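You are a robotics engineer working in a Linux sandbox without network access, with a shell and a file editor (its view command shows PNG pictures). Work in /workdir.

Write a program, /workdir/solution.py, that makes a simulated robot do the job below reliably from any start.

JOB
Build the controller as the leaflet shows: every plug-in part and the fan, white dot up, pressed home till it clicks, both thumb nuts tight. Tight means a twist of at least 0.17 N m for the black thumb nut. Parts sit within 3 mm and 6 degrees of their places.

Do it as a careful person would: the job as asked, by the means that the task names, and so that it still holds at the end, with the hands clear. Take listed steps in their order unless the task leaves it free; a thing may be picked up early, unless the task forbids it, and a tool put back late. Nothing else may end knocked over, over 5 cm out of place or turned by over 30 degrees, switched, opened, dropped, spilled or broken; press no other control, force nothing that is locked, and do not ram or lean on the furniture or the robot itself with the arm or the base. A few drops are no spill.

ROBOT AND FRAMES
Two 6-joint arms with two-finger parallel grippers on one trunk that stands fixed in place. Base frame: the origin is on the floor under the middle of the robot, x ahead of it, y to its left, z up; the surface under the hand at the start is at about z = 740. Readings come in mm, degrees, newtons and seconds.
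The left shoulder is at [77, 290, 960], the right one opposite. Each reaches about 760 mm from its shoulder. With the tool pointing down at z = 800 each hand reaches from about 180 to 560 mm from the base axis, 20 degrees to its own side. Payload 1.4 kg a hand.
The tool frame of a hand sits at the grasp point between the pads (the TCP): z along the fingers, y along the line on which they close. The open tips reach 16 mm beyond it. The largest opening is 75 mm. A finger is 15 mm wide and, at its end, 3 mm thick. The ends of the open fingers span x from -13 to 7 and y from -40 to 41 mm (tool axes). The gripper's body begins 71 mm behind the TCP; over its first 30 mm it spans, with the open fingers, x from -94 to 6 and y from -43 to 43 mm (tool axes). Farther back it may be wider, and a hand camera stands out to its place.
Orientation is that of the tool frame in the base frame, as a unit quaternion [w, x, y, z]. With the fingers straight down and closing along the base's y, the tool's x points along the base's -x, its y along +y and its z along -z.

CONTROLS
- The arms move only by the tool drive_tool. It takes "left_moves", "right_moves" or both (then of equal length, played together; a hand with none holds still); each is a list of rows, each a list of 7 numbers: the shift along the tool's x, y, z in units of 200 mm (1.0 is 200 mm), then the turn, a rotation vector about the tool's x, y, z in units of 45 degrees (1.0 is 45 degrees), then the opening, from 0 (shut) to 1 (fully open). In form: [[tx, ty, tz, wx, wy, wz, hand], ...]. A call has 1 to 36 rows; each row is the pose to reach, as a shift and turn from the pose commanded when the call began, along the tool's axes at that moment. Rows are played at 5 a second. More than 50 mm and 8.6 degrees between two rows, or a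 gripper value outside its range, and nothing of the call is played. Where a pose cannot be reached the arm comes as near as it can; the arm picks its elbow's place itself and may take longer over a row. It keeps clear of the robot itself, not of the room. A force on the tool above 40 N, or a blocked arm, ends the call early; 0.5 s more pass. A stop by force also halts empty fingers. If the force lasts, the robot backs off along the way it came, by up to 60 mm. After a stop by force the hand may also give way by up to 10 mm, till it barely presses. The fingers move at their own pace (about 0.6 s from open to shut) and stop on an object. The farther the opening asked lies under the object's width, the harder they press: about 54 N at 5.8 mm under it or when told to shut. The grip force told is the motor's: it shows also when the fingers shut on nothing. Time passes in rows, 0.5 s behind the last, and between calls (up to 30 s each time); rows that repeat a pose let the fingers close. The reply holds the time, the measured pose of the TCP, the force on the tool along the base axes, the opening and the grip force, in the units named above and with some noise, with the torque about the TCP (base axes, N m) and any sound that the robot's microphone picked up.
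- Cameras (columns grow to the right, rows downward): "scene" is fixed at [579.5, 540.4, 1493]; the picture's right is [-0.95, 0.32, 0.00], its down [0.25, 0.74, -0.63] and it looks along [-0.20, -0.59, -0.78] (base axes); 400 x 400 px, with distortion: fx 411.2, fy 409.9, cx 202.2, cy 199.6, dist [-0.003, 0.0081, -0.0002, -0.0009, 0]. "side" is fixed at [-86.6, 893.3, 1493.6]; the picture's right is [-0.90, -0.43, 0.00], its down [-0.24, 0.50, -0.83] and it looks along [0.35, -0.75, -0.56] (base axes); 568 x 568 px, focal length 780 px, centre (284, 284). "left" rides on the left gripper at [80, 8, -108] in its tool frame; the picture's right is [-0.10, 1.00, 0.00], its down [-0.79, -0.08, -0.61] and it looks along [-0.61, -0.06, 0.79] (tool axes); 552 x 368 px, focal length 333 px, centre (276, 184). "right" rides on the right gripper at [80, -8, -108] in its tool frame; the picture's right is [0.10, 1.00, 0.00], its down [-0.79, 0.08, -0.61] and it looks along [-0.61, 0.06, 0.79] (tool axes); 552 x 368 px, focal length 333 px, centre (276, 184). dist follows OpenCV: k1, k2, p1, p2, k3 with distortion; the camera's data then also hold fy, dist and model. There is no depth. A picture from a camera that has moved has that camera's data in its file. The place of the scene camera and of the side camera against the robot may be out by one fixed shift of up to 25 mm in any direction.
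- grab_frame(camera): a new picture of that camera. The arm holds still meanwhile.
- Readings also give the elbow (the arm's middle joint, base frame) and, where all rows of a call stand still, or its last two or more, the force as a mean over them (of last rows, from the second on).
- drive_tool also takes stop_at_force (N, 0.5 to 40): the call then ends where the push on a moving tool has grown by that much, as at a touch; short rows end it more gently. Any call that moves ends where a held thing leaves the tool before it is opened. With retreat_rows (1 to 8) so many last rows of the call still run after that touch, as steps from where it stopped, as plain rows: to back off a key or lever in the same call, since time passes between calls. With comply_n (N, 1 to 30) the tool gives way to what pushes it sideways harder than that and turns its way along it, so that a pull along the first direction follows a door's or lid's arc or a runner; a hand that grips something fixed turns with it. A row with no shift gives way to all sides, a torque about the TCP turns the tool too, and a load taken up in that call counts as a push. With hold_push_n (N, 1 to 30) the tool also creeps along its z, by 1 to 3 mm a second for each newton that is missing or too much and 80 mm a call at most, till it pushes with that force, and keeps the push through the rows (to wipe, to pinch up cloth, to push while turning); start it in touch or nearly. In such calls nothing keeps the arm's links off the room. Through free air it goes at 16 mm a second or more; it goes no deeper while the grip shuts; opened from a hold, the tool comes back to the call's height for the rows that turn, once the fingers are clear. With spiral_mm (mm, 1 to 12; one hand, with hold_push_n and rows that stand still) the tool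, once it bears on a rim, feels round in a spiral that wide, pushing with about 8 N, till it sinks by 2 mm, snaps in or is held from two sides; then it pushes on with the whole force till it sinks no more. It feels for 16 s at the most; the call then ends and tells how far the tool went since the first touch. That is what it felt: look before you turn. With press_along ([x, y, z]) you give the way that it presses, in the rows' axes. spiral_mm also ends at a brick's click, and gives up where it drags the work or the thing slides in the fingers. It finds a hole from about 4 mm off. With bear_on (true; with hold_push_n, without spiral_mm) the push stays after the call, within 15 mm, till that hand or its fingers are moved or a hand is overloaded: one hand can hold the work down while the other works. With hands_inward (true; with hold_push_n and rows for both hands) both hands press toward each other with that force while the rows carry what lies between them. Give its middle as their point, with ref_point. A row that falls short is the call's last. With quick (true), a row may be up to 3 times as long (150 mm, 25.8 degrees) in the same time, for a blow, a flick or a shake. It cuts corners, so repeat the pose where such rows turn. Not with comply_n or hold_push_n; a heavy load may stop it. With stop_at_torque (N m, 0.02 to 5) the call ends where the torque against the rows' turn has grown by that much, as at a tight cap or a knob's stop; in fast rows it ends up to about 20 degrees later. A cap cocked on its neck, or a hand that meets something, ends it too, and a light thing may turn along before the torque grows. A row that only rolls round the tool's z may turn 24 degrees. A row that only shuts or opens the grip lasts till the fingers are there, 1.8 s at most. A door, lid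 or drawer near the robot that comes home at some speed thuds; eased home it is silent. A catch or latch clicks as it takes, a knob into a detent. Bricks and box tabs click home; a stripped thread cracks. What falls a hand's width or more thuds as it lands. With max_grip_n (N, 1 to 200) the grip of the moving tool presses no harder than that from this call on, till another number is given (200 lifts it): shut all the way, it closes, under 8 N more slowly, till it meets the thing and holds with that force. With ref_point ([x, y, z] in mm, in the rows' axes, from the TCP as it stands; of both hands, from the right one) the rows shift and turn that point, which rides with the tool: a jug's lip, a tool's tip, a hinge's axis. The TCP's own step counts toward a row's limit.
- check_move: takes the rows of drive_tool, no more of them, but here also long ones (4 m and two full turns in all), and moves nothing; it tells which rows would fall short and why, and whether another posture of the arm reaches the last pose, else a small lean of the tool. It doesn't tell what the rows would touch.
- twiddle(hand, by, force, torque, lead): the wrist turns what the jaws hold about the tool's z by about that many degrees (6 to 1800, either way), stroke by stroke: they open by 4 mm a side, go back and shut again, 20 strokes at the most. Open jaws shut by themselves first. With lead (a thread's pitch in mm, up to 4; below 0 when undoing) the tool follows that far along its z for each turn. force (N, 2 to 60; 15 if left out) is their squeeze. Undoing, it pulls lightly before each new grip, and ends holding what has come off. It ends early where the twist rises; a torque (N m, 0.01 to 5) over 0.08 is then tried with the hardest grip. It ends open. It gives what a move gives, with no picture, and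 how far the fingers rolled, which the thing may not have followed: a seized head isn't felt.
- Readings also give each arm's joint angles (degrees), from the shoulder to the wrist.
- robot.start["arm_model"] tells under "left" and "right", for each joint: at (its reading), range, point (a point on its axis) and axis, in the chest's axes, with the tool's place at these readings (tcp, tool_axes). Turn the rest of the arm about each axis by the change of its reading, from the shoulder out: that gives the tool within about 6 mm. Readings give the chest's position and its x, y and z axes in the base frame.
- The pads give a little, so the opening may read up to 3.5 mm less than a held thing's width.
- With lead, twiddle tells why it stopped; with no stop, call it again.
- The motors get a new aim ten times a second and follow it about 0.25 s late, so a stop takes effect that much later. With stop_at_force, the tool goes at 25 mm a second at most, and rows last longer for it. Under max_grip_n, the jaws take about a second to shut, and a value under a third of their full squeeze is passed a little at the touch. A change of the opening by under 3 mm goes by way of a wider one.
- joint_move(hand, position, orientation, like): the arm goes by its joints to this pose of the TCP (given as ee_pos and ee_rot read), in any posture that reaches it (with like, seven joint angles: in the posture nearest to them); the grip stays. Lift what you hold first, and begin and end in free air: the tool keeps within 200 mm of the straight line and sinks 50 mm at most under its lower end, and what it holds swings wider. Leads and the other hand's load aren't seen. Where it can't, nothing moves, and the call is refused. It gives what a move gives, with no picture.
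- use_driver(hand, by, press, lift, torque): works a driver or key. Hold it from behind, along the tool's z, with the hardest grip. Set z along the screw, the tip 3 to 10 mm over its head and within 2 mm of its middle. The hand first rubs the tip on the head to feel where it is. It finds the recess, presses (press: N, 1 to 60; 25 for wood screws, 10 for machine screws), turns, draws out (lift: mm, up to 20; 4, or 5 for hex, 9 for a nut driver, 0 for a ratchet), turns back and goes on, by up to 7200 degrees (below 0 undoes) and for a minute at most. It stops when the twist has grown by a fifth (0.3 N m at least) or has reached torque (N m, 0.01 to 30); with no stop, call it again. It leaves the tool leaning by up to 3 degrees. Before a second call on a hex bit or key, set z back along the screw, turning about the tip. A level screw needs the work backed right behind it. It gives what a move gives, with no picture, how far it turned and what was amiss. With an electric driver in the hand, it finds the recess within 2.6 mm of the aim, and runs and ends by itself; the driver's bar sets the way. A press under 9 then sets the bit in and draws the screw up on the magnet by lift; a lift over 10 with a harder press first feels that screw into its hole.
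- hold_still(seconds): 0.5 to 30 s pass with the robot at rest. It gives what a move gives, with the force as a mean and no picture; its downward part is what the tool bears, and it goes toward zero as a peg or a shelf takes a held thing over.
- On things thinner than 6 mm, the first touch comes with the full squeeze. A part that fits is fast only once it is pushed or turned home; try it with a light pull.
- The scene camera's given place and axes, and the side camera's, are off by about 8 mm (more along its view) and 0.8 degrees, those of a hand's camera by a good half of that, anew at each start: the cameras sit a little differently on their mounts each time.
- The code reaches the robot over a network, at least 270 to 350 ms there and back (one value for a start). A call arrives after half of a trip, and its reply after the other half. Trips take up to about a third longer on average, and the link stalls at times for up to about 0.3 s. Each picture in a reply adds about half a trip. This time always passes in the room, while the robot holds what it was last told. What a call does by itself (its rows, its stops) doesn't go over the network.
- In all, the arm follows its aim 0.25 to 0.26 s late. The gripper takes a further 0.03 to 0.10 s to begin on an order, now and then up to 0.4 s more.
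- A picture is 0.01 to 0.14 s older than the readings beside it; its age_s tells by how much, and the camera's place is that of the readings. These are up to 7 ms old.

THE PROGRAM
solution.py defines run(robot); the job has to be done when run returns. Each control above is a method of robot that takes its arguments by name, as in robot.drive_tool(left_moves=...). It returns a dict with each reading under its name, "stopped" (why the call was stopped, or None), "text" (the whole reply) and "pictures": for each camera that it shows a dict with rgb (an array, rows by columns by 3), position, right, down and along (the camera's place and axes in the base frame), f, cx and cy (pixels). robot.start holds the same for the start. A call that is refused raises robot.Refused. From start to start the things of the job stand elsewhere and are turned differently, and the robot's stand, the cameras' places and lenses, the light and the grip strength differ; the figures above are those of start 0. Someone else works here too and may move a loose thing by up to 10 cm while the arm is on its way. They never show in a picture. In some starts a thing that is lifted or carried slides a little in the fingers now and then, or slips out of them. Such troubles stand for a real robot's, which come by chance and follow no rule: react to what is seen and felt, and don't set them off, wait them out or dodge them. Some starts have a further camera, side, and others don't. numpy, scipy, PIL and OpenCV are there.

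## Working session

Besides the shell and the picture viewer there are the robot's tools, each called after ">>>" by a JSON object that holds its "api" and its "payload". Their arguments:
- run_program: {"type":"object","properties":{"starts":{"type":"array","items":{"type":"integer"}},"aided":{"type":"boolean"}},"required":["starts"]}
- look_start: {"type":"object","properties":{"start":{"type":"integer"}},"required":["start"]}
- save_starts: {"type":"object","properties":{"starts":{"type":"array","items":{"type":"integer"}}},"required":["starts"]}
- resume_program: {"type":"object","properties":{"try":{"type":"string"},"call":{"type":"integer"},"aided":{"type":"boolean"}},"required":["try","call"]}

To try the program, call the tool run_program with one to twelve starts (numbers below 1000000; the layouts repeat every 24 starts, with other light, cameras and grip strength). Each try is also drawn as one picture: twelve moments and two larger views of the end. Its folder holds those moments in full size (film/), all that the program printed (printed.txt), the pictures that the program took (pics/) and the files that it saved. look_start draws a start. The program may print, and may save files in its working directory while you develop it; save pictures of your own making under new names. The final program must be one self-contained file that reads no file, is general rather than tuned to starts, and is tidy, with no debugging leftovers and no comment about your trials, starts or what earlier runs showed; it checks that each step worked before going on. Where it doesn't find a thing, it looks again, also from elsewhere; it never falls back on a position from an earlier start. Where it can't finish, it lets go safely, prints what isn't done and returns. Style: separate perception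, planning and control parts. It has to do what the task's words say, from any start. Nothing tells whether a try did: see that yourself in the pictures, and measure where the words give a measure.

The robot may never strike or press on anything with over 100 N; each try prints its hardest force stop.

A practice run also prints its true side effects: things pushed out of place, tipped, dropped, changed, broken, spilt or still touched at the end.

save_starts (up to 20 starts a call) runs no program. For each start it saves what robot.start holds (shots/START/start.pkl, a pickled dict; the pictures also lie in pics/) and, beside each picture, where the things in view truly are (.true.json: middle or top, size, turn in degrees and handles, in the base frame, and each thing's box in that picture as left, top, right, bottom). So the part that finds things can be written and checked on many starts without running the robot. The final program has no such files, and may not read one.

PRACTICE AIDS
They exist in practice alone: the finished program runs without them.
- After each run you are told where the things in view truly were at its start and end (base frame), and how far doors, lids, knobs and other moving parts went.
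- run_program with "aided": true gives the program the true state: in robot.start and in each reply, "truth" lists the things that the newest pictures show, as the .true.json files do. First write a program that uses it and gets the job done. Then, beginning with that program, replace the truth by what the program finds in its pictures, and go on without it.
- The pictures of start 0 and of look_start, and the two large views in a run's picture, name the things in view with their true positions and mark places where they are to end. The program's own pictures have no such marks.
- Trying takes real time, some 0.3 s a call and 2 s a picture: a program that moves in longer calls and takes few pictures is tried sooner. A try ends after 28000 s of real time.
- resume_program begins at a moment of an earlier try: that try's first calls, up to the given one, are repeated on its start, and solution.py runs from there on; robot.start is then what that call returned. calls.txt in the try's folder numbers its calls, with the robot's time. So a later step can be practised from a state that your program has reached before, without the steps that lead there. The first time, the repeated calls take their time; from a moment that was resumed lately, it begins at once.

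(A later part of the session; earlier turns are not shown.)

```bash
cd /workdir/runs/030_start107; grep -n "== nut" log.txt | head -20; awk '/== nut/{c++} c>=1 && c<=6' log.txt | cut -c1-200 | head -110
```

```text
258:== nut c471 t906 cpu80
372:== nut c704 t1395 cpu109
457:== nut c1025 t1847 cpu154
465:== nut c1040 t1876 cpu160
543:== nut c1319 t2265 cpu197
609:== nut c1540 t2593 cpu208
653:== nut c1674 t2787 cpu218
662:== nut c1687 t2809 cpu221
769:== nut c1994 t3294 cpu251
801:== nut c2089 t3432 cpu261
866:== nut c2312 t3767 cpu276
937:== nut c2541 t4110 cpu294
1012:== nut c2783 t4487 cpu320
1088:== nut c3024 t4865 cpu349
== nut c471 t906 cpu80
   look#95 c473 r fan90 
   look#96 c475 r  
   identify nut [404. -90. 756.] -> [404. -91. 756.] merit 1.96 tilt 0
  enter nut [404. -91. 756.] m1.96  [err [ 4.2 -4.9  0.3] y0 t0/0]
  pick c475 right final=True w23.7 at[404. -91. 769.] lean0 q[27. 45. 93. 42. 90. 70.] grasp[-0.   0.  19.8] open8 risk1.2
   look#97 c477 r nut95 
   close w23.8
   shut w23.8 off [ 0.   1.  -1.3]  [err [ 4.  -4.5  0.3] y0 t0/0]
   look#98 c486 r *nut45 bri57 boa64 bas74  [err [ 6.  -2.7 -1.7] y0 t0/1]
   look#99 c488 r *nut49 bri54 boa60 bas78  [err [ 5.3 -3.3 -1.7] y0 t0/1]
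    push4 c491 [ 0.7  1.1 11.6]  F[0 0 2] Tz0.0 w23.8  
    push4 c492 [1.  0.9 5.5]  F[ 0 -1  4] Tz0.0 w23.8  
    turn29 [ 1.  -0.7  5. ] F[-3 -1  2] Tz0.06 w23.8  
    turn29 [ 1.2 -0.7  3.7] F[-1  0  0] Tz0.05 w23.8  
    turn29 [1.7 0.  4.7] F[0 0 3] Tz0.04 w23.8  
    turn29 [ 1.4 -0.5  2.9] F[2 2 4] Tz0.03 w23.8  
    turn29 [ 1.5 -0.2  2.4] F[1 2 6] Tz0.05 w23.8  
    turn29 [ 1.6 -0.3  1.2] F[0 0 0] Tz0.04 w23.4  
    turn29 [ 1.2 -0.3  0.3] F[-1  0  4] Tz0.02 w23.4  
    turn29 [ 2.1 -0.2 -0.1] F[-1 -1  0] Tz0.05 w23.0  
   ! c531 F[-1  1  0] Tz-0.03 w22.2  26 (right hand): the torque grew by the amount asked 
    turn29 [ 1.2 -1.4  0.3] F[-1  1  0] Tz-0.03 w22.2  26 (right hand): the torque grew by the amount asked 
    turn3 [ 1.5 -0.4  0.3] F[-1  1  2] Tz0.11 w22.2  
    turn3 [ 1.6 -0.3  0.3] F[-1  0  0] Tz0.06 w22.2  
    turn3 [ 1.3 -0.5  0.1] F[1 0 4] Tz0.07 w22.2  
    turn3 [ 1.1 -0.5  0.4] F[0 0 2] Tz0.06 w22.2  
    turn3 [ 0.9 -0.5  0.3] F[ 0 -1  2] Tz0.08 w22.2  
    turn3 [ 0.9 -0.4  0.5] F[0 0 2] Tz0.07 w22.2  
    turn3 [ 1.5  1.2 -0.1] F[0 0 2] Tz0.04 w23.0  
    turn3 [ 1.6  1.2 -0. ] F[-1 -1  2] Tz0.03 w23.0  
    turn3 [ 1.4  1.1 -0. ] F[0 0 1] Tz0.03 w23.0  
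    turn3 [1.6 1.4 0.1] F[-2 -1  0] Tz0.03 w23.0  
    turn3 [ 2.1  1.6 -0. ] F[-1 -1  1] Tz0.06 w22.6  
    turn3 [1.9 1.3 0.2] F[2 1 3] Tz0.03 w22.6  
    turn3 [2.  1.3 0.1] F[ 0 -2  1] Tz0.03 w22.6  
    turn3 [2.1 1.4 0.3] F[-1 -1 -1] Tz0.05 w22.6  
    turn3 [2.5 1.4 0.3] F[1 0 2] Tz0.05 w22.6  
    turn3 [2.5 1.9 0.3] F[-1 -2  0] Tz0.05 w22.6  
   ! c566 F[-2 -2  1] Tz-0.06 w22.2  14 (right hand): the torque grew by the amount asked 
    turn22 [ 2.2 -0.8  0.1] F[-2 -2  1] Tz-0.06 w22.2  14 (right hand): the torque grew by the amount asked 
    turn3 [2.2 0.  0.5] F[-1 -2  1] Tz0.09 w22.2  
    turn3 [ 2.1 -0.1  0.6] F[1 1 1] Tz0.09 w22.2  
    turn3 [ 2.2 -0.   0.4] F[2 2 2] Tz0.1 w22.2  
    turn3 [ 2.1 -0.1  0.3] F[1 1 2] Tz0.11 w22.2  
    turn3 [ 2.2 -0.1  0.4] F[3 1 2] Tz0.1 w22.2  
    turn3 [ 1.9 -0.5  0.1] F[2 2 2] Tz0.11 w22.2  
    turn3 [ 1.7 -0.4  0.1] F[-2  0  1] Tz0.1 w22.2  
    turn3 [ 1.6 -0.5  0.2] F[-4 -2 -1] Tz0.06 w22.2  
    turn3 [ 1.4 -0.5  0.2] F[1 0 2] Tz0.05 w22.2  
    turn3 [ 1.3 -0.9  0.2] F[1 0 2] Tz0.09 w22.2  
    turn3 [ 1.2 -0.9  0.2] F[ 0 -1  2] Tz0.12 w22.2  
    turn3 [ 1.1 -0.9  0.1] F[1 0 1] Tz0.07 w22.2  
    turn3 [ 1.1 -0.7  0.1] F[0 0 2] Tz0.13 w22.2  
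    turn3 [ 1.  -0.3  0.1] F[ 0 -1  3] Tz0.12 w22.2  
    turn3 [ 0.7 -0.4  0.1] F[0 0 1] Tz0.13 w22.2  
PRINT Trying again: a thing has slipped out of the fingers.
  SEARCH nut
   look#100 c607 r bas65 boa65 bri79 
   look#101 c609 r bas77 boa80 bri60 hol95 
   look#102 c612 l bas73 boa88 bri70 fan80 
   look#103 c614 l hol94 
   look#104 c616 l  
   identify nut [436. 404. 748.] -> [436. 404. 747.] merit 0.00 tilt 0
   look#105 c618 l bas83 boa66 bri65 
   look#106 c620 l bri85 boa71 bas85 hol96 
   look#107 c622 l  
   look#108 c624 l hol97 
   look#109 c626 l hol97 
   look#110 c628 l bas93 boa77 bri65 hol95 
   look#111 c631 r boa85 bas85 bri59 nut90 
   look#112 c633 r fan96 
   look#113 c635 r  
   look#114 c637 r  
   look#115 c639 r  
   look#116 c641 r boa70 bas94 bri80 nut89 
   look#117 c644 l  
   look#118 c646 l  
   identify nut [179. 494. 752.] -> [179. 494. 747.] merit 0.00 tilt 0
   look#119 c648 l  
   identify nut [172. 355. 752.] -> [172. 355. 747.] merit 0.00 tilt 0
   look#120 c651 r  
   look#121 c653 r hol73 
   identify nut [ 719. -187.  752.] -> [ 719. -187.  747.] merit 0.00 tilt 0
   look#122 c656 l  
   identify nut [705. 254. 746.] -> [705. 254. 747.] merit 0.00 tilt 0
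   look#123 c658 l hol95 
   look#124 c660 l hol98 
   look#125 c662 l  
   look#126 c664 l  
   look#127 c666 l bas86 bri57 boa72 hol96 
   look#128 c668 l bri59 boa88 bas89 nut80 
   look#129 c670 l hol97 bas94 nut78 
   look#130 c673 r  
   look#131 c675 r  
   look#132 c677 r  
   look#133 c679 r hol96 
   look#134 c681 r bas85 boa74 bri71 fan97 
   look#135 c683 r bas84 boa77 bri78 hol85 
   look#136 c685 r bas98 fan91 nut88 boa77 
   look#137 c688 l  
   look#138 c690 l  
   identify nut [602. 490. 752.] -> [602. 490. 747.] merit 0.00 tilt 0
   look#139 c692 l hol91 
   identify nut [507. 417. 752.] -> [520. 415. 752.] merit 0.76 tilt 90
   look#140 c695 r  
   look#141 c697 r  
   identify nut [ 169. -144.  752.] -> [ 162. -154.  752.] merit 0.72 tilt 79
   look#142 c699 r nut80 
   identify nut [ 162. -171.  752.] -> [ 162. -166.  752.] merit 0.40 tilt 90
```

```bash
cd /workdir/dev/src; cat 75_arms.py
```

```text
class Arms:
    """Moves the hands through free air, one at a time, and takes their pictures."""

    def __init__(self, robot):
        self.link, self.world = Link(robot), World()
        self.planner = Planner(self.world)
        self.hands = {name: Hand(self.link, self.world, name) for name in HANDS}
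        self.busy = HANDS[0]

    def calibrate(self, hand):
        """Finds how the camera sits on the hand."""
        eye, support = locate_camera(Picture(self.link.robot.start['pictures'][hand.name]), hand.name, hand.width)
        if support < 0.5:
            self.park(hand)
            eye, support = max((eye, support), locate_camera(hand.picture(), hand.name, hand.width), key=lambda found: found[1])
        hand.arm.eye = eye

    def go(self, hand, T, opening=None):
        end = hand.arm.joints_for(T)
        if not end.any():
            raise Mishap('a pose is out of reach')
        hand.opening = hand.opening if opening is None else opening
        hand.relax()
        if not hand.follow(self.planner.route(hand.name, joints_for(hand.name, hand.aim), end, max(hand.opening, hand.width))):
            raise Mishap('a hand was stopped on its way')
        hand.relax()

    def reach(self, hand, T, opening=None):
        """Goes to a pose from which straight moves are to follow."""
        self.go(hand, T, opening)
        if hand.miss(T) > 30:
            raise Mishap('a hand did not get where it was sent')

    def park(self, hand):
        side = SIDE[hand.name]
        T = pose(rz(50 * side) @ DOWN, (230, 480 * side, 960))
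        if hand.miss(T) > 60:
            self.go(hand, T)

    def use(self, name):
        """That hand, once the other one is out of its way."""
        self.park(self.hands[HANDS[1 - HANDS.index(name)]])
        self.busy = name
        return self.hands[name]

    def look(self, hand):
        picture = hand.picture()
        self.world.observe(picture)
        return picture


class Scout:
    """Takes the cameras to where things are to be seen."""

    # Poses of the left hand that show its half of the table: x, y, z, pitch, yaw.
    TOURS = (((220, 230, 970, 5, 5), (300, 200, 990, 0, 45), (470, 320, 960, -27, 0), (460, 240, 950, -10, 30), (450, 160, 950, -7, 20),
              (270, 80, 950, 15, 20)),
             ((250, 400, 930, 5, 40), (400, 400, 930, -10, 40), (520, 330, 930, -25, -20), (510, 140, 930, -20, -30),
              (380, 250, 920, 0, -40), (370, 60, 920, 0, -50), (260, 170, 930, 15, -30)))

    def __init__(self, arms):
        self.arms, self.world, self.finder = arms, arms.world, Finder(arms.world)
        self.fruitless = []

    def tour(self, stops):
        pictures = []
        for name in sorted(HANDS, key=lambda name: name != self.arms.busy):
            hand, side = self.arms.use(name), SIDE[name]
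            for x, y, z, pitch, yaw in stops:
                self.arms.go(hand, pose(rz(yaw * side) @ ry(pitch) @ DOWN, (x, y * side, z)), 0)
                pictures.append(self.arms.look(hand))
        return pictures

    def views(self, point, distance, count, earlier=()):
        """The earlier pictures of a place, and more of it from other sides than these and the last fruitless ones."""
        pictures = list(earlier)
        for _ in range(count):
            cameras = [picture.camera for picture in pictures + self.fruitless[-3:]]
            name, tool = self.arms.planner.viewpoint(point, distance, cameras, self.arms.busy)
            if name:
                hand = self.arms.use(name)
                self.arms.go(hand, tool, 0)
                pictures.append(self.arms.look(hand))
        return pictures

    def survey(self):
        """Looks over the whole table and enters all that is on it."""
        world, finder, pictures = self.world, self.finder, []
        for stops in self.TOURS:
            pictures += self.tour(stops)
            if finder.set_up(pictures):
                break
        else:
            raise Defeat('the base, the board, the bridge or the holders were not found')
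        finder.find_fixtures(pictures)
        unclear = []
        for name in ('fan', 'nut', 'processor', 'driver', 'fuse', 'relay', 'terminal', 'spacer'):
            for sighting in finder.sightings(pictures, KINDS[name]):
                if sighting.clear and world.lacks(KINDS[name]):
                    finder.enter(Thing(KINDS[name], None), sighting)
                else:
                    unclear.append((KINDS[name], sighting.middle))
        for kind, point in unclear:
            if world.lacks(kind):
                self.examine(Thing(kind, None), point)
        return True

    def confirm(self, thing, distance):
        """Whether a new picture, or a second one, shows the thing where it is thought to be."""
        thing.confirmed, pictures = False, []
        for _ in range(2):
            pictures = pictures if thing.confirmed else self.views(thing.middle, distance, 1, pictures)
        return thing.confirmed

    def examine(self, thing, point):
        """Looks closely at a place; True if the thing is there. Then the world holds its pose."""
        if thing.kind.large:
            return self.confirm(thing, 250)
        self.world.forget(thing)
        pictures = []
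        for count in (2, 1):
            pictures = self.views(point, 190, count, pictures)
            best = self.finder.identify(pictures, thing.kind, point, True)
            if not best.clear and pictures:
                best = max([best, *self.finder.sightings(pictures, thing.kind)], key=lambda sighting: sighting.merit)
            if best.clear and np.linalg.norm(best.middle - point) < 25:
                self.finder.enter(thing, best, pictures[-1])
                self.fruitless.clear()
                return True
            if best.merit < 0.4:
                break
            point, pictures = best.middle, pictures if np.linalg.norm(best.middle - point) < 25 else pictures[-1:]
        self.fruitless += pictures[:2]
        return False

    def search(self, thing):
        """Looks for a thing that is not where it was thought to be: round that place first, then everywhere."""
        for stops in [None] * (thing.pose is not None) + list(self.TOURS):
            if thing not in self.world.assembly():
                self.world.forget(thing)
            pictures = self.tour(stops) if stops else self.views(np.r_[thing.middle[:2], TABLE_TOP + 20], 300, 3)
            if thing.kind.large:
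                if self.finder.relocate(pictures, thing) and self.examine(thing, thing.middle):
                    return True
            elif any(self.examine(thing, sighting.middle) for sighting in self.finder.sightings(pictures, thing.kind)[:3]
                     if sighting.merit > (0.3 if stops else 0.7)):
                return True
        return False

    def update(self, thing):
        return self.examine(thing, thing.middle) or self.search(thing)

    def fetch(self, kind, place):
        """A loose thing of that kind that has just been seen; above all one that is in the way at its place."""
        world = self.world
        for thing in [thing for thing in world.things if thing.misses > 1 and not thing.kind.large and thing.kind is not kind]:
            self.update(thing)
        loose = [thing for thing in world.of_kind(kind.name) if not thing.built_in]
        thing = min(loose, key=lambda thing: (np.linalg.norm(thing.middle[:2] - place) > 25, len(thing.failures)), default=Thing(kind, None))
        if not (self.update(thing) if loose else self.search(thing)):
            raise Mishap(f'no {kind.name} was found')
        return thing


class Fitter:
    """Takes things up and puts them in place."""

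    TIGHT = 0.3
    THREAD_PITCH, THREAD_START = 1.0, 6.0

    def __init__(self, arms):
        self.arms, self.world, self.planner, self.link = arms, arms.world, arms.planner, arms.link
        self.hand = self.thing = self.origin = self.width = None
        self.heading = 0.0

    def pick(self, transfer):
        hand, thing = self.arms.use(transfer.hand), transfer.thing
        self.hand, self.thing, self.width = hand, thing, transfer.width

        def tool():
            return thing.pose @ transfer.approach

        thing.failures.append((hand.name, tool()))
        self.arms.reach(hand, raised(tool(), HOVER), transfer.opening)
        self.arms.look(hand)
        if thing.misses:
            raise Mishap(f'the {thing.kind.name} is no longer there')
        if hand.move(raised(tool(), 14), 1) > 6 or not hand.line(tool(), 8) or hand.miss(tool()) > 7 or hand.settle(tool()) > 5:
            raise Mishap(f'the hand did not get round the {thing.kind.name}')
        hand.set_opening(0)
        if hand.width > transfer.widest:
            hand.set_opening(hand.width + 2 * FINGER_PLAY)
            hand.move(raised(hand.pose, 3), 1)
            hand.set_opening(0)
        if not self.width - 4.5 < hand.width < transfer.widest:
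            hand.set_opening(max(transfer.opening, hand.width + 2 * FINGER_PLAY))
            raise Mishap(f'the fingers missed the {thing.kind.name}')
        thing.failures.pop()
        self.origin, self.width = (thing.pose @ transfer.take, hand.pose), max(self.width, hand.width)
        self.world.take(thing, hand.name, inv(hand.pose) @ thing.pose @ transfer.take, inv(transfer.grasp))
        self.lift(hand)

    def drag(self, thing, name, tool, move):
        """Draws a thing along under the shut fingertips."""
        hand, approach = self.arms.use(name), inv(thing.pose) @ tool
        self.arms.reach(hand, raised(tool, HOVER), 0)
        self.arms.look(hand)
        if thing.misses or hand.move(shift(z=5) @ thing.pose @ approach, 1) > 6:
            raise Mishap(f'the hand did not get to the {thing.kind.name}')
        hand.push(3, [np.eye(4)] * 7)
        hand.push(3, steps_to(np.eye(4), shift(*move), 2, 1))
        self.world.put(thing, shift(*move) @ thing.pose, spread(8, 8, 1, 1, 1, 10))
        thing.failures.clear()
        self.lift(hand)

    def lift(self, hand):
        """Raises a hand; over the posts, so far that its load is clear of them."""
        load, rise = self.world.load_of(hand.name), HOVER
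        if load:
            corners = apply(inv(self.world.one('base').pose) @ hand.pose @ load.grip, load.shape.corners)
            if any((corners[:, :2].min(0) < post).all() and (corners[:, :2].max(0) > post).all() for post in POSTS):
                rise = max(POST_TOP + 12 - corners[:, 2].min(), 5)
        hand.move(raised(hand.pose, rise), 6)

    def let_go(self, T):
        """Opens the hand without a jerk, and leaves the thing at T."""
        hand = self.hand
        hand.play([shift(z=0.3) @ hand.reading])
        self.world.put(self.thing, T, spread(1, 1, 1.5, 1, 1, 0.01 if self.thing.kind.round else 2))
        hand.set_opening(self.width + 2 * FINGER_PLAY + 4 * self.thing.kind.round)
        self.lift(hand)

    def tool_at(self, T, height):
        return shift(z=height) @ T @ inv(self.thing.grip)

    def height_over(self, T):
        return (self.hand.pose @ self.thing.grip)[2, 3] - T[2, 3]

    def offset_from(self, T):
        return (self.hand.pose @ self.thing.grip - T)[:2, 3]

    def sight(self):
        """The line from the hand's camera to the load. Along it the pictures tell least."""
        return unit((self.hand.pose @ self.thing.grip - self.hand.pose @ self.hand.arm.eye)[:3, 3])

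    def scatter(self, rank, pitch):
        """An offset out of a widening pattern that is drawn out along the line of sight."""
        ahead = unit(self.sight()[:2])
        along, across = pitch * np.sqrt(rank) * rz(137.5 * rank)[:2, 0]
        return 1.5 * along * ahead + across * ahead[::-1] * [-1, 1]

    def draw_up(self, T, height):
        self.hand.move(shift(z=height - self.height_over(T)) @ self.hand.pose, 2.5, 8)

    def set_down(self, place, tool):
        """Sets the load down as nearly at the place as can be; `tool` is a pose there that the hand is known to reach."""
        hand = self.hand
        self.arms.reach(hand, self.tool_at(self.planner.landing(hand.name, self.thing, place, tool, self.width), 25))
        self.arms.look(hand)
        T = self.planner.landing(hand.name, self.thing, place, tool, self.width)
        if hand.move(self.tool_at(T, 12), 4) > 12 or hand.move(self.tool_at(T, 4), 5, 10) > 12:
            self.thing.failures.append((hand.name, self.tool_at(T, 0)))
            raise Mishap(f'the {self.thing.kind.name} could not be set down')
        hand.push(4, [np.eye(4)] * 7)
        self.let_go(hand.pose @ self.thing.grip)

    def put_down_here(self):
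        """Lowers whatever is still held till it rests, and lets go."""
        if self.thing and self.thing.hand:
            for _ in range(4):
                self.hand.push(4, [np.eye(4)] * 20)
            self.let_go(self.hand.pose @ self.thing.grip)

    def align(self, place, height):
        """Brings the load over its place, which is looked at anew."""
        hand = self.hand
        for _ in range(3):
            hand.move(self.tool_at(place(), height), 1.5)
            self.arms.look(hand)
            if not self.planner.suits(hand.name, self.thing, place(), self.width):
                raise Mishap(f'the {self.thing.kind.name} sits badly in the fingers')
            if hand.miss(self.tool_at(place(), height)) < 2:
                break
        if not any(thing.confirmed or not thing.misses for thing in self.world.assembly()):
            raise Mishap('the controller is no longer there')
        if hand.settle(self.tool_at(place(), height), 0.6) > 5:
            raise Mishap(f'the hand did not get to the place of the {self.thing.kind.name}')

    def plug_in(self, step, place):
        """Presses the load into its socket till it clicks."""
        hand, clicks = self.hand, self.link.clicks
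        for rank, spiral in ((0, 3), (0, 4.5), (1, 4.5), (3, 4.5), (2, 4.5)):
            aside = shift(*self.scatter(rank, 1.3))
            self.align(lambda: aside @ place(), step.rim + 4)
            hand.push(25, spiral_mm=spiral)
            if self.link.clicks == clicks and self.height_over(place()) + hand.give < 2.5:
                hand.push(30, [np.eye(4)] * 10)
            if self.link.clicks > clicks:
                return
            self.draw_up(place(), step.rim + 5)
        raise Mishap(f'the {self.thing.kind.name} did not click home')

    def wiggle(self, centre, size, turning):
        """Presses the load down lightly while moving it to and fro across the centre, so that it finds and follows a post."""
        here, moves = self.hand.pose @ self.thing.grip, []
        offset, yaw = centre[:2, 3] - here[:2, 3], wrap(yaw_of(centre) - yaw_of(here))
        for row in range(20):
            self.heading += 11
            share, swing = min(row / 3, 0.7), size * np.sin(np.pi * max(row - 1, 0) / 4.5)
            turn = turning * (share * yaw + 0.6 * swing * np.sin(2.3 * self.heading * RAD))
            moves.append(shift(*share * offset + swing * rz(self.heading)[:2, 0]) @ about(rz(turn), here[:3, 3]))
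        self.hand.push(4, moves)

    def slip_on(self, step, place, bottom=0.0):
        """Lowers the load over the posts, down to `bottom`. Where it lands on them or beside them, it tries again a little aside.

        The height at which it lands tells where it is along the line of sight; once it has caught a post, that tells more."""
        turning, centre, rank = self.thing.kind.large, np.zeros(2), 0
        for trial in range(24):
            aside, turn = centre + self.scatter(rank, 0.7), pose(rz(0.4 * turning * np.sqrt(rank) * np.sin(1.7 * rank)))

            def target():
                return shift(*aside) @ place() @ turn

            self.align(target, step.rim + 4)
            height, stuck, caught, beside = step.rim, 0, False, False
            while height > bottom + step.play / 2 and stuck < (6 if caught else 1) and not beside:
                self.wiggle(target(), 1.6 + 0.4 * stuck, turning)
                height, before = self.height_over(place()), height
                stuck, beside = stuck + 1 if height > before - 1 else 0, np.linalg.norm(self.offset_from(place())) > 7
                caught = height < step.rim - 3.5 and not beside
                aside = aside + 0.3 * caught * self.offset_from(target())
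            if caught and height < bottom + step.play + 1:
                return
            if trial == 0 and self.thing.kind.colour == IVORY and not beside:
                centre = np.clip(height + 0.8 - step.rim, -3, 4) * 0.7 * self.sight()[:2] / min(self.sight()[2], -0.7)
            centre, rank = (aside, 0) if caught and rank else (centre, rank + 1)
            self.draw_up(place(), step.rim + 5)
        raise Mishap(f'the {self.thing.kind.name} did not go onto the posts')

    def screw_down(self, low, high):
        """Turns a nut that sits on its thread, in strokes between the wrist's limits, till it is tight."""
        hand, grip, frame = self.hand, self.thing.grip, self.hand.pose @ self.thing.grip
        frame, angle, frictions = flat(*frame[:3, 3], yaw_of(frame) - high), high, []

        def tool(yaw, sink=0.0):
            return shift(z=-sink) @ frame @ pose(rz(yaw)) @ inv(grip)

        def turn_to(end, press=0.0, **options):
            nonlocal frame, angle
            yaws = np.linspace(angle, end, int((angle - end) / 8) + 2)[1:]
            free = hand.play([hand.reading_at(tool(yaw, press + (angle - yaw) / 360 * self.THREAD_PITCH)) for yaw in yaws], **options)
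            if not free:
                end = low - 30 + (yaw_of(inv(frame) @ hand.pose @ grip) - low + 30) % 360
            frame, angle = shift(z=(end - angle) / 360 * self.THREAD_PITCH) @ frame, end
            return free

        def make_room():
            nonlocal angle
            if angle < low + 8:
                hand.opening = self.width + 2 * FINGER_PLAY + 2
                hand.play([hand.reading_at(tool(yaw)) for yaw in (angle, *np.linspace(angle, high, int((high - angle) / 8) + 2))])
                hand.settle(tool(high), 1)
                hand.set_opening(0)
                angle = high
                if self.is_empty():
                    raise Mishap('the nut has come off its post')

        for stroke in range(int(2.5 * 360 * self.THREAD_START / self.THREAD_PITCH / (high - low))):
            make_room()
            if turn_to(low, 1.5 * (stroke == 0), stop_at_torque=0.15):
                frictions.append(hand.torque)
                continue
            for _ in range(16):
                make_room()
                turn_to(angle - 5)
                hand.play([hand.aim] * 3)
                if hand.torque > self.TIGHT + max(np.median(frictions or [0.1]), 0):
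                    return True
        return False

    def mount(self, step, turn):
        """Takes the load to its place, turned by one of its symmetries, makes it fast there and lets go."""
        hand, thing, tight = self.hand, self.thing, True
        if step.screwed:
            low, high = self.planner.roll_range(hand.name, thing, shift(z=step.rim + 10) @ step.goal(self.world))
            if high - low < 50:
                raise Mishap('the wrist has no room to turn the nut')
            turn = pose(rz(high))

        def place():
            return step.goal(self.world) @ turn

        thing.failures.append((hand.name, self.tool_at(place(), 0)))
        self.arms.reach(hand, self.tool_at(place(), step.rim + 18))
        if step.screwed:
            self.slip_on(step, place, self.THREAD_START)
            tight = self.screw_down(low, high)
        elif step.on_posts:
            self.slip_on(step, place)
            hand.push(5)
        else:
            self.plug_in(step, place)
        self.let_go(place())
        self.arms.look(hand)
        if not tight:
            raise Defeat('a nut did not get tight')

    def is_empty(self):
        """Whether the shut fingers have lost their load; in place of a nut they may hold its post."""
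        return self.hand.width < (self.width / 2 if self.thing.kind.round else 1.5)

    def recover(self):
        """Ends a failed attempt with the hand empty and in free air. Returns the thing if it has slipped out."""
        hand, thing, lost = self.hand, self.thing, None
        if hand and thing.hand and self.is_empty():
            thing.pose, lost = hand.pose @ thing.grip, thing
            self.world.forget(thing)
            hand.set_opening(hand.width + 2 * FINGER_PLAY)
        for hand in self.arms.hands.values():
            if hand.pose[2, 3] < TABLE_TOP + 110 or self.world.load_of(hand.name):
                self.lift(hand)
        if thing and thing.hand:
            self.set_down(*self.origin)
        return lost
```

```bash
cd /workdir/dev/src; cat 70_control.py
```

```text
# ======================================================================================================================
# Control
# ======================================================================================================================

class Mishap(Exception):
    """Something went wrong that a new attempt may mend."""


class Defeat(Exception):
    """The job cannot go on."""


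class Link:
    """Passes calls to the robot, keeps its latest readings and counts the clicks that it has heard."""

    def __init__(self, robot):
        self.robot, self.reply, self.clicks = robot, robot.start, 0

    def call(self, name, **arguments):
        try:
            self.reply = getattr(self.robot, name)(**arguments)
        except self.robot.Refused as refusal:
            raise Mishap(f'the robot refused a call: {refusal}') from refusal
        self.clicks += bool(re.search(r'heard:.*(snap|click)', self.reply['text']))
        return self.reply


class Hand:
    """Moves one hand to true poses, by way of its arm's model. `aim` is the pose that the robot was last told."""

    def __init__(self, link, world, name):
        self.link, self.world, self.name, self.arm = link, world, name, world.arms[name]
        self.opening, self.aim = FULL_OPENING, self.reading
        self.reported_mount = camera_mount(name)

    @property
    def reading(self):
        return pose(from_quaternion(self.link.reply[self.name + '_ee_rot']), self.link.reply[self.name + '_ee_pos'])

    @property
    def joints(self):
        return joints_for(self.name, self.reading)

    @property
    def pose(self):
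        return self.arm.true_pose(self.joints)

    @property
    def width(self):
        return float(self.link.reply[self.name + '_grip_width'])

    @property
    def give(self):
        """How far the arm bends upward, unseen by its readings, under the force with which it presses."""
        return max(self.link.reply[self.name + '_wrist_force'][2], 0) / ARM_STIFFNESS

    @property
    def torque(self):
        """How hard the load resists being turned clockwise, as seen from above."""
        return float(self.link.reply[self.name + '_ft_torque'][2])

    def reading_at(self, T):
        """What the robot reads when the tool is truly at T."""
        joints = self.arm.joints_for(T)
        return tool_pose(self.name, joints) if joints.any() else self.reading @ inv(self.pose) @ T

    def play(self, aims, **options):
        """Drives through poses as the robot reads them; True if nothing stopped it."""
        aims = [T for A, B in zip([self.aim, *aims], aims) for T in steps_to(A, B, 48, 8.4)]
        for first in range(0, len(aims), 36):
            some, backward = aims[first:first + 36], inv(self.aim)
            rows = [[*(twist(backward @ T) / ([200] * 3 + [45] * 3)).tolist(), self.opening / FULL_OPENING] for T in some]
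            reply = self.link.call('drive_tool', **{self.name + '_moves': rows}, **options)
            on_track = not reply['stopped'] and 'hold_push_n' not in options and 'out of reach' not in reply['text']
            self.aim = some[-1] if on_track else self.reading
            if self.world.load_of(self.name) and self.opening == 0 and self.width < 1.5:
                raise Mishap('a thing has slipped out of the fingers')
            if reply['stopped']:
                return False
        return True

    def set_opening(self, opening, **options):
        self.opening = float(np.clip(opening, 0, FULL_OPENING))
        self.play([self.aim], **options)

    def line(self, T, step=25.0):
        """Moves straight to T; the aim keeps its present lead over the soft arm."""
        lead = inv(self.reading) @ self.aim
        return self.play([self.reading_at(P) @ lead for P in steps_to(self.pose, T, step, 6)])

    def miss(self, T):
        """How far the tool is from T, in mm; a degree counts as 1.5 mm."""
        return np.linalg.norm(twist(inv(self.pose) @ T) * [1, 1, 1, 1.5, 1.5, 1.5])

    def settle(self, T, tolerance=0.8, rounds=2):
        """Trims the aim till the soft arm has truly come to T. Returns by how much it misses."""
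        for _ in range(rounds):
            miss = self.miss(T)
            gain = min(1, 12 / miss) if miss > 4 else 0.55
            if miss < tolerance or not self.play([self.aim @ untwist(gain * twist(inv(self.reading) @ self.reading_at(T)))]):
                break
        return self.miss(T)

    def move(self, T, tolerance, step=25.0):
        """Moves straight to a pose in free air. Returns by how much it misses."""
        return self.settle(T, tolerance, 3) if self.line(T, step) else self.miss(T)

    def follow(self, postures):
        return self.play([tool_pose(self.name, joints) for joints in postures])

    def relax(self):
        """In free air, a reading far from the aim means that the robot has been told another pose than was thought."""
        lag = twist(inv(self.aim) @ self.reading)
        if np.linalg.norm(lag[:3]) > 4 or np.linalg.norm(lag[3:]) > 1:
            self.aim = self.reading

    def picture(self, data=None):
        picture = Picture(data or self.link.robot.grab_frame(camera=self.name)['pictures'][self.name])
        picture.hand, picture.opening = self.name, self.width
        picture.joints = joints_for(self.name, picture.camera @ inv(self.reported_mount))
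        return picture

    def push(self, force, moves=(np.eye(4),) * 5, **options):
        """Creeps downward till the tool pushes with that force, while it makes small moves (given in the room's frame)."""
        here = self.pose
        backward = inv(self.reading_at(here))
        along = unit((backward @ self.reading_at(shift(z=-5) @ here))[:3, 3])
        aims = [self.aim @ backward @ self.reading_at(move @ here) for move in moves]
        if self.play(aims, hold_push_n=force, press_along=along.tolist(), **options) and 'spiral_mm' not in options:
            self.aim = aims[-1] @ shift(*along * ((inv(aims[-1]) @ self.reading)[:3, 3] @ along + force / JOINT_STIFFNESS))
        return self.link.reply
```

```bash
cd /workdir/runs/030_start107; ls; sed -n '486,610p' calls.txt | cut -c1-260 | awk 'NR>38'
```

```text
calls.txt
film
film.png
log.txt
pics
pics.pkl
printed.txt
solution.py
state1025.pkl
state1040.pkl
state129.pkl
state1319.pkl
state1540.pkl
state158.pkl
state1674.pkl
state1687.pkl
state187.pkl
state1994.pkl
state2089.pkl
state217.pkl
state2312.pkl
state243.pkl
state2541.pkl
state26.pkl
state265.pkl
state2783.pkl
state293.pkl
state300.pkl
state3024.pkl
state323.pkl
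state344.pkl
state406.pkl
state437.pkl
state471.pkl
state55.pkl
state704.pkl
state79.pkl
524 1074.7 s drive_tool
525 1075.7 s drive_tool
526 1076.9 s drive_tool
527 1085.6 s drive_tool
528 1092.9 s drive_tool
529 1093.9 s drive_tool
530 1095.1 s drive_tool
531 1102.0 s drive_tool
532 1103.0 s drive_tool
533 1104.4 s drive_tool
534 1105.5 s drive_tool
535 1107.0 s drive_tool
536 1108.0 s drive_tool
537 1109.4 s drive_tool
538 1110.4 s drive_tool
539 1111.9 s drive_tool
540 1112.9 s drive_tool
541 1114.3 s drive_tool
542 1115.4 s drive_tool
543 1116.9 s drive_tool
544 1124.0 s drive_tool
545 1125.2 s drive_tool
546 1126.2 s drive_tool
547 1127.6 s drive_tool
548 1128.6 s drive_tool
549 1130.1 s drive_tool
550 1131.1 s drive_tool
551 1132.5 s drive_tool
552 1133.6 s drive_tool
553 1135.0 s drive_tool
554 1136.0 s drive_tool
555 1137.5 s drive_tool
556 1138.7 s drive_tool
557 1140.1 s drive_tool
558 1141.2 s drive_tool
559 1142.6 s drive_tool
560 1143.6 s drive_tool
561 1145.1 s drive_tool
562 1146.1 s drive_tool
563 1147.5 s drive_tool
564 1148.5 s drive_tool
565 1150.0 s drive_tool
566 1156.0 s drive_tool
567 1157.0 s drive_tool
568 1158.5 s drive_tool
569 1159.5 s drive_tool
570 1160.9 s drive_tool
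571 1162.0 s drive_tool
572 1163.4 s drive_tool
573 1164.4 s drive_tool
574 1165.8 s drive_tool
575 1167.0 s drive_tool
576 1168.4 s drive_tool
577 1169.6 s drive_tool
578 1171.0 s drive_tool
579 1172.1 s drive_tool
580 1173.5 s drive_tool
581 1174.6 s drive_tool
582 1176.0 s drive_tool
583 1177.0 s drive_tool
584 1178.4 s drive_tool
585 1179.5 s drive_tool
586 1180.9 s drive_tool
587 1181.9 s drive_tool
588 1183.4 s drive_tool
589 1184.4 s drive_tool
590 1185.8 s drive_tool
591 1186.8 s drive_tool
592 1188.3 s drive_tool
593 1189.4 s drive_tool
594 1190.8 s drive_tool
595 1191.8 s drive_tool
596 1193.3 s drive_tool
597 1200.3 s drive_tool
598 1201.4 s drive_tool
599 1202.4 s drive_tool
600 1203.6 s drive_tool
601 1204.8 s drive_tool
602 1206.0 s drive_tool
603 1207.2 s drive_tool
604 1208.4 s drive_tool
605 1209.5 s drive_tool
606 1212.7 s drive_tool
607 1213.0 s grab_frame
608 1216.4 s drive_tool
609 1216.7 s grab_frame
610 1222.7 s drive_tool
```

```bash
cd /workdir/runs; for s in 96 100 105; do echo "--- $s"; awk '/== nut/{c++} /== fan/{c=0} c>=1' 030_start$s/log.txt | grep -v look | cut -c1-150 | head -48; done
```

```text
--- 96
== nut c382 t702 cpu63
   identify nut [ 567. -272.  756.] -> [ 568. -272.  758.] merit 1.72 tilt 0
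  enter nut [ 568. -272.  756.] m1.72  [err [ -5.1 -13.3   0.3] y0 t0/0]
  pick c386 right final=True w23.7 at[ 568. -272.  772.] lean0 q[  8.  64.  54.  60.  88. -97.] grasp[ 0.   0.  22.8] open8 risk1.9
   close w23.2
   shut w23.2 off [-0.2  1.6  1.3]  [err [ -5.1 -13.3   0.2] y0 t0/0]
    push4 c403 [-0.1  0.7 11.8]  F[0 0 5] Tz-0.03 w23.2  
    push4 c404 [ 0.1  0.9 11.8]  F[-2  0  3] Tz0.03 w23.2  
    push4 c411 [ 1.   1.  11.4]  F[0 1 7] Tz-0.06 w23.2  
    push4 c412 [ 1.3  1.1 11.4]  F[1 1 5] Tz-0.01 w23.2  
    push4 c419 [-0.2 -0.7  5.1]  F[-2  1  5] Tz0.02 w23.2  
    turn29 [-0.9 -0.6  4.2] F[-1  0  6] Tz0.0 w22.4  
    turn29 [ 1.  -0.4  2.7] F[0 1 0] Tz0.03 w22.3  
    turn29 [ 0.  -0.1  3.5] F[1 1 3] Tz0.04 w22.3  
    turn29 [ 0.2 -0.5  2.3] F[0 0 2] Tz0.04 w22.3  
    turn29 [ 0.9 -0.3  1.3] F[-1  0 -2] Tz0.05 w22.3  
    turn29 [ 0.2 -0.4  0.8] F[0 0 5] Tz-0.01 w22.3  
    turn29 [0.5 0.  0.4] F[0 1 3] Tz0.03 w22.3  
    turn29 [ 0.3 -0.4 -0.8] F[0 0 2] Tz0.05 w22.3  
    turn29 [ 0.5 -0.4 -1.5] F[-1  0  5] Tz0.03 w22.3  
   ! c463 F[-2  0  0] Tz-0.06 w22.3  22 (right hand): the torque grew by the amount asked 
    turn29 [ 0.6  0.6 -1.5] F[-2  0  0] Tz-0.06 w22.3  22 (right hand): the torque grew by the amount asked 
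    turn3 [ 0.9  0.6 -1.4] F[2 1 2] Tz0.1 w22.3  
    turn3 [ 1.   0.6 -1.4] F[0 1 1] Tz0.14 w22.3  
    turn3 [ 1.1  0.6 -1.4] F[3 0 3] Tz0.16 w22.3  
    turn3 [ 1.2  0.4 -1.5] F[0 1 0] Tz0.25 w22.3  
    turn3 [ 0.9  0.4 -1.3] F[3 0 3] Tz0.29 w22.3  
    turn3 [ 0.9  0.4 -1.6] F[ 2 -1  2] Tz0.29 w22.3  
    turn3 [ 0.9  0.3 -1.6] F[1 0 4] Tz0.34 w22.4  
   left at [-0.   0.4 -0.2  0.  -0.3  0.1] True  [err [-4.2 -9.3 -0.4] y0 t0/0]
== nut c481 t957 cpu72
   identify nut [ 575. -377.  756.] -> [ 576. -377.  757.] merit 1.63 tilt 0
  enter nut [ 576. -378.  756.] m1.63  [err [ -7.4 -13.6   0.2] y0 t0/0]
  pick c485 right final=True w23.7 at[ 576. -378.  769.] lean0 q[ -3.  70.  44.  65.  88. -94.] grasp[-0.   0.  19.8] open8 risk2.2
   close w23.2
   shut w23.2 off [-0.6  1.1 -0.6]  [err [ -7.3 -14.1   0.2] y0 t0/0]
   go miss 23 [416.  10. 865.] [39. 69. 23. 82. 87. 20.]
    push4 c503 [-0.6  0.7  5.2]  F[3 2 8] Tz-0.02 w23.1  
   ! c504 F[-3 -1 -3] Tz-0.07 w22.3  13 (right hand): the torque grew by the amount asked 
    turn12 [-0.4 -2.7  4.5] F[-3 -1 -3] Tz-0.07 w22.3  13 (right hand): the torque grew by the amount asked 
    turn3 [-0.1  1.2  5.6] F[2 3 4] Tz0.02 w22.3  
    turn3 [0.1 1.  5.5] F[1 1 2] Tz0.04 w22.3  
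    turn3 [0.3 0.7 5.4] F[ 0 -1  0] Tz-0.04 w22.3  
    turn3 [0.2 0.6 5.5] F[3 1 4] Tz0.01 w22.3  
    turn3 [0.2 0.3 5.2] F[2 2 4] Tz0.06 w22.3  
    turn3 [ 0.  -0.1  5.2] F[4 2 3] Tz0.01 w22.3  
    turn3 [0.8 0.3 5.2] F[2 1 1] Tz0.04 w22.3  
    turn3 [1.  0.1 5.1] F[2 1 3] Tz0.05 w22.3  
--- 100
== nut c404 t767 cpu67
   identify nut [ 478. -241.  756.] -> [ 478. -242.  757.] merit 1.70 tilt 0
  enter nut [ 478. -243.  756.] m1.70  [err [ 8.9 -1.6  0.2] y0 t0/0]
  pick c408 right final=True w23.7 at[ 478. -243.  772.] lean0 q[ 13.  49.  84.  48.  90. -62.] grasp[ 0.   0.  22.8] open8 risk1.3
   close w22.4
   shut w22.4 off [0.4 0.6 0.3]  [err [ 8.5 -0.3  0.3] y0 t0/0]
    push4 c425 [1.1 0.5 7. ]  F[-2 -1  5] Tz0.04 w22.0  
    turn28 [0.3 0.3 6.3] F[ 1 -1  7] Tz0.04 w22.0  
    turn28 [0.7 0.4 5.6] F[ 1 -2  4] Tz0.04 w22.4  
    turn28 [1.1 0.5 4.5] F[ 0 -1  2] Tz0.03 w22.8  
    turn28 [0.8 0.4 4.1] F[-1 -2  4] Tz0.03 w23.1  
    turn28 [0.5 0.5 3.1] F[-2 -2  3] Tz0.03 w23.4  
    turn28 [0.6 0.4 3. ] F[ 0 -3  6] Tz0.04 w23.8  
    turn28 [0.6 1.  2.6] F[-2 -2  2] Tz0.01 w23.8  
    turn28 [0.5 0.5 1.4] F[1 0 2] Tz0.02 w23.4  
    turn28 [0.6 0.4 0.6] F[-1 -1  1] Tz-0.03 w22.8  
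   ! c471 F[-3 -2  0] Tz-0.06 w22.0  25 (right hand): the torque grew by the amount asked 
    turn28 [1.4 1.5 0.6] F[-3 -2  0] Tz-0.06 w22.0  25 (right hand): the torque grew by the amount asked 
    turn3 [1.2 1.4 0.8] F[ 2 -2  2] Tz0.06 w22.0  
    turn3 [1.1 1.2 0.8] F[ 1 -1  0] Tz0.1 w22.0  
    turn3 [1.1 1.1 0.7] F[2 0 1] Tz0.12 w22.0  
    turn3 [1.3 1.  0.6] F[ 1 -1  2] Tz0.18 w22.0  
    turn3 [1.5 1.  0.7] F[2 0 1] Tz0.11 w22.0  
    turn3 [1.4 0.8 0.6] F[ 1 -1  1] Tz0.23 w22.0  
    turn3 [1.1 0.9 1.4] F[0 0 0] Tz0.24 w23.4  
    turn3 [1.2 0.9 1.5] F[ 0  0 -1] Tz0.2 w23.4  
    turn3 [1.6 1.1 1.3] F[1 1 1] Tz0.26 w23.4  
    turn3 [1.8 1.  1.1] F[-1 -2 -1] Tz0.34 w23.4  
   left at [ 0.4  0.6 -0.3 -0.1  0.1 -5.1] True  [err [ 8.4 -0.8 -0.7] y0 t0/0]
== nut c499 t1024 cpu75
   identify nut [ 497. -424.  753.] -> [ 494. -424.  757.] merit 1.59 tilt 0
  enter nut [ 494. -425.  756.] m1.59  [err [ 8.  -1.5  0.2] y0 t0/0]
  pick c503 right final=True w23.7 at[ 493. -425.  772.] lean5 q[-13.  53.  77.  51.  86. -67.] grasp[-1.1  0.  22.9] open8 risk1.4
   close w22.8
   shut w22.8 off [-0.1 -0.4 -0.6]  [err [ 8.1 -0.6  0.3] y0 t0/0]
    push4 c522 [ 0.1 -0.1  6.7]  F[-2  0  2] Tz-0.05 w22.8  
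    turn27 [ 0.3 -0.1  6.2] F[2 1 5] Tz-0.03 w22.4  
    turn27 [ 0.  -0.5  4.5] F[-1  0  2] Tz0.0 w22.4  
    turn27 [-0.9 -0.6  4.5] F[3 3 0] Tz0.07 w23.4  
    turn27 [-0.5 -0.1  4.4] F[1 1 3] Tz0.04 w23.8  
    turn27 [-0.  -0.9  1.9] F[-1 -1  0] Tz0.01 w23.1  
    turn27 [-0.5 -0.4  3.1] F[1 1 2] Tz0.04 w22.0  
    turn27 [-0.1 -0.2  2.9] F[3 3 2] Tz0.02 w23.1  
    turn27 [-0.7 -0.6  1.8] F[-2  0  0] Tz-0.01 w23.8  
    turn27 [-1.4 -1.3  0.7] F[-3  0  0] Tz0.03 w23.1  
    turn27 [-0.5 -0.8 -0.9] F[-1  1  0] Tz0.04 w22.0  
   ! c570 F[2 2 4] Tz-0.04 w23.1  5 (right hand): the torque grew by the amount asked 
    turn27 [-0.2 -0.5 -1.1] F[2 2 4] Tz-0.04 w23.1  5 (right hand): the torque grew by the amount asked 
--- 105
== nut c455 t861 cpu77
   identify nut [ 470. -359.  756.] -> [ 470. -360.  757.] merit 1.87 tilt 0
  enter nut [ 470. -360.  756.] m1.87  [err [ -8.7 -14.3   0.3] y0 t0/0]
  pick c459 right final=True w23.7 at[ 470. -360.  769.] lean0 q[ -1.  48.  86.  44.  91. -62.] grasp[-0.   0.  19.8] open8 risk1.2
PRINT Trying again: the nut is no longer there.
== nut c462 t885 cpu84
   identify nut [ 558. -312.  756.] -> [ 560. -313.  756.] merit 1.99 tilt 0
  enter nut [ 560. -313.  756.] m1.99  [err [ -5.1 -18.    0.3] y0 t0/0]
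  pick c466 right final=True w23.7 at[ 560. -313.  769.] lean0 q[  6.  62.  59.  57.  91. -95.] grasp[-0.   0.  19.8] open8 risk1.6
   close w23.2
   shut w23.2 off [-0.4  0.4 -0.3]  [err [ -6.1 -17.3   0.4] y0 t0/0]
    push4 c484 [-1.6  1.   5.1]  F[-2  2  4] Tz0.0 w23.0  
    turn28 [-0.8  0.   4.4] F[1 1 5] Tz0.06 w23.0  
    turn28 [-1.5 -0.2  3.3] F[-1 -1 -1] Tz0.02 w23.4  
    turn28 [-0.9 -0.1  2.7] F[2 2 0] Tz0.02 w23.6  
    turn28 [-0.3  0.2  2.8] F[1 2 4] Tz0.01 w23.8  
    turn28 [-1.3  0.2  1.3] F[2 3 3] Tz0.03 w23.6  
    turn28 [-0.5  0.4  1.3] F[1 3 0] Tz0.05 w23.4  
    turn28 [0.3 0.6 0.7] F[1 3 1] Tz0.01 w22.4  
    turn28 [-1.3  0.4 -0.5] F[-3 -1  0] Tz0.03 w22.2  
   ! c524 F[-3 -1  0] Tz-0.05 w22.4  24 (right hand): the torque grew by the amount asked 
    turn28 [ 0.1  2.6 -0.7] F[-3 -1  0] Tz-0.05 w22.4  24 (right hand): the torque grew by the amount asked 
    turn3 [-0.6  1.9 -0.5] F[1 4 0] Tz0.07 w22.4  
    turn3 [-0.5  1.9 -0.7] F[1 3 0] Tz0.1 w22.4  
    turn3 [-0.2  1.9 -0.7] F[ 1  3 -1] Tz0.13 w22.4  
    turn3 [ 0.   2.1 -0.8] F[1 3 1] Tz0.09 w22.4  
    turn3 [-0.1  1.9 -0.7] F[1 2 0] Tz0.08 w22.4  
    turn3 [ 0.2  1.5 -0.8] F[0 4 0] Tz0.13 w22.4  
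    turn3 [ 0.4  1.6 -1.1] F[1 2 1] Tz0.07 w22.4  
    turn3 [ 0.6  1.6 -1. ] F[2 2 0] Tz0.08 w22.2  
    turn3 [ 0.6  1.3 -1.1] F[1 2 0] Tz0.14 w22.2  
    turn3 [-1.6  0.5 -0.2] F[ 0 -2  0] Tz0.07 w23.4  
    turn3 [-1.6  0.6 -0.3] F[-1 -1  1] Tz0.02 w23.4  
    turn3 [-1.7  0.5 -0.2] F[-2 -2  0] Tz0.05 w23.4  
    turn3 [-1.9  0.4 -0.2] F[-2 -1 -1] Tz0.06 w23.4  
    turn3 [-1.6  0.8 -0.1] F[-2 -2  0] Tz0.04 w23.4  
    turn3 [-1.9  0.4 -0.1] F[-1 -1 -1] Tz0.04 w23.4  
    turn3 [-1.9  0.3 -0.1] F[-2 -2  0] Tz0.07 w23.4  
    turn24 [-0.9  0.8 -1.3] F[-1 -1  0] Tz0.09 w23.4  
   ! c566 F[0 2 2] Tz-0.11 w23.8  2 (right hand): the torque grew by the amount asked 
    turn28 [-1.3  0.3  0.2] F[0 2 2] Tz-0.11 w23.8  2 (right hand): the torque grew by the amount asked 
    turn3 [-1.2  0.6 -0.3] F[ 0 -2 -1] Tz0.16 w23.8  
    turn3 [-1.2  0.7 -0.2] F[ 0 -2  0] Tz0.3 w23.8  
    turn3 [-1.4  0.6 -0.1] F[-1 -1  0] Tz0.27 w23.8  
    turn3 [-2.1  0.4 -0.1] F[ 0 -1  3] Tz0.41 w23.8  
   left at [-0.1  0.3  0.   0.  -0.1  4.9] True  [err [ 7.7 -9.5 -0.3] y0 t0/0]
== nut c578 t1157 cpu93
   identify nut [ 470. -360.  756.] -> [ 470. -360.  747.] merit 0.00 tilt 0
```

```bash
cd /workdir/dev; cat r1.py; ls /workdir/runs/030_start107/film; cat ../runs/030_start107/printed.txt | head -5; sed -n 598,607p ../runs/030_start107/calls.txt; sed -n 450,460p ../runs/030_start103/calls.txt
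```

```text
from lib import *
import os
def pics(run): return pickle.load(open(f'/workdir/runs/{run}/pics.pkl','rb'))
def pic_of(r):
    d=dict(r['data']);d['rgb']=cv2.imdecode(d['rgb'],cv2.IMREAD_UNCHANGED);p=Picture(d);p.hand,p.opening,p.joints,p.camera=r['hand'],r['opening'],r['joints'],r['camera'];return p
def rel(run,looks):
    P=pics(run)
    for k in looks:
        r=P[k];th={n:T for n,T,h,b in r['things']};load=[(n,T) for n,T,h,b in r['things'] if h]
        if not load: continue
        n,T=load[0];goals=[th[s.parent]@s.seat for s in LEAFLET if s.kind.name==n];G=min(goals,key=lambda G:np.linalg.norm(G[:2,3]-T[:2,3]))
        x=min((twist(inv(G@s)@T) for s in KINDS[n].symmetries),key=lambda x:np.linalg.norm(x[3:]))
        tool=r['camera']@inv(r['eye']);print(k,n,x.round(1),'q',r['joints'].round(),'grip',twist(inv(T)@tool)[:3].round(1),'lean %.0f'%angle_between(tool[:3,2],-UP),'board',twist(th['board']).round(1)[[2,3,4]],'base',twist(th['base']).round(1)[[2,3,4]])
def overlay(r,k=None,bb=None,s=2,only=None):
    p=pic_of(r);im=cv2.resize((255*(p.rgb/255)**.75).astype(np.uint8),None,fx=s,fy=s,interpolation=cv2.INTER_CUBIC)
    for n,T,h,b in r['things']:
        if only is not None and not(n in only or h and 'load' in only): continue
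        X=inv(r['camera'])@T
        if X[2,3]<40: continue
        o=Outline(p,KINDS[n].shape,X,spacing=3)
        if len(o.points):
            for u in o.locate(X)[1]: cv2.circle(im,tuple(int(v) for v in ((u+.5)*s-.5)*16),12,(255,255,0) if h else (255,0,0),-1,cv2.LINE_AA,4)
    if bb is not None: im=im[int(bb[1]*s):int(bb[3]*s),int(bb[0]*s):int(bb[2]*s)]
    return im
def show(ims,cols,labels=None):
    if os.path.exists('/workdir/pics/m.png'): os.remove('/workdir/pics/m.png')
    sheet(ims,cols,labels=labels)
if __name__=='__main__':
    rel('022_start52',[26,27,28,29,30,45,46,47,48,49,50,55,56,57])
    P=pics('022_start52');show([overlay(P[k],s=1.4) for k in (46,49,56,57)],2)
00_0s.png
01_93s.png
02_267s.png
03_525s.png
04_901s.png
05_1368s.png
06_1873s.png
07_2833s.png
08_3308s.png
09_3859s.png
10_4742s.png
11_5255s.png
Trying again: the terminal is no longer there.
Trying again: a thing has slipped out of the fingers.
Trying again: the hand did not get to the place of the nut.
Trying again: the hand did not get round the nut.
Trying again: the hand did not get to the place of the nut.
598 1201.4 s drive_tool
599 1202.4 s drive_tool
600 1203.6 s drive_tool
601 1204.8 s drive_tool
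602 1206.0 s drive_tool
603 1207.2 s drive_tool
604 1208.4 s drive_tool
605 1209.5 s drive_tool
606 1212.7 s drive_tool
607 1213.0 s grab_frame
450 898.6 s drive_tool
451 905.1 s drive_tool
452 912.2 s drive_tool
453 913.2 s drive_tool
454 914.3 s drive_tool
455 915.5 s drive_tool
456 916.8 s drive_tool
457 918.1 s drive_tool
458 920.8 s drive_tool
459 921.3 s grab_frame
460 926.8 s drive_tool
```

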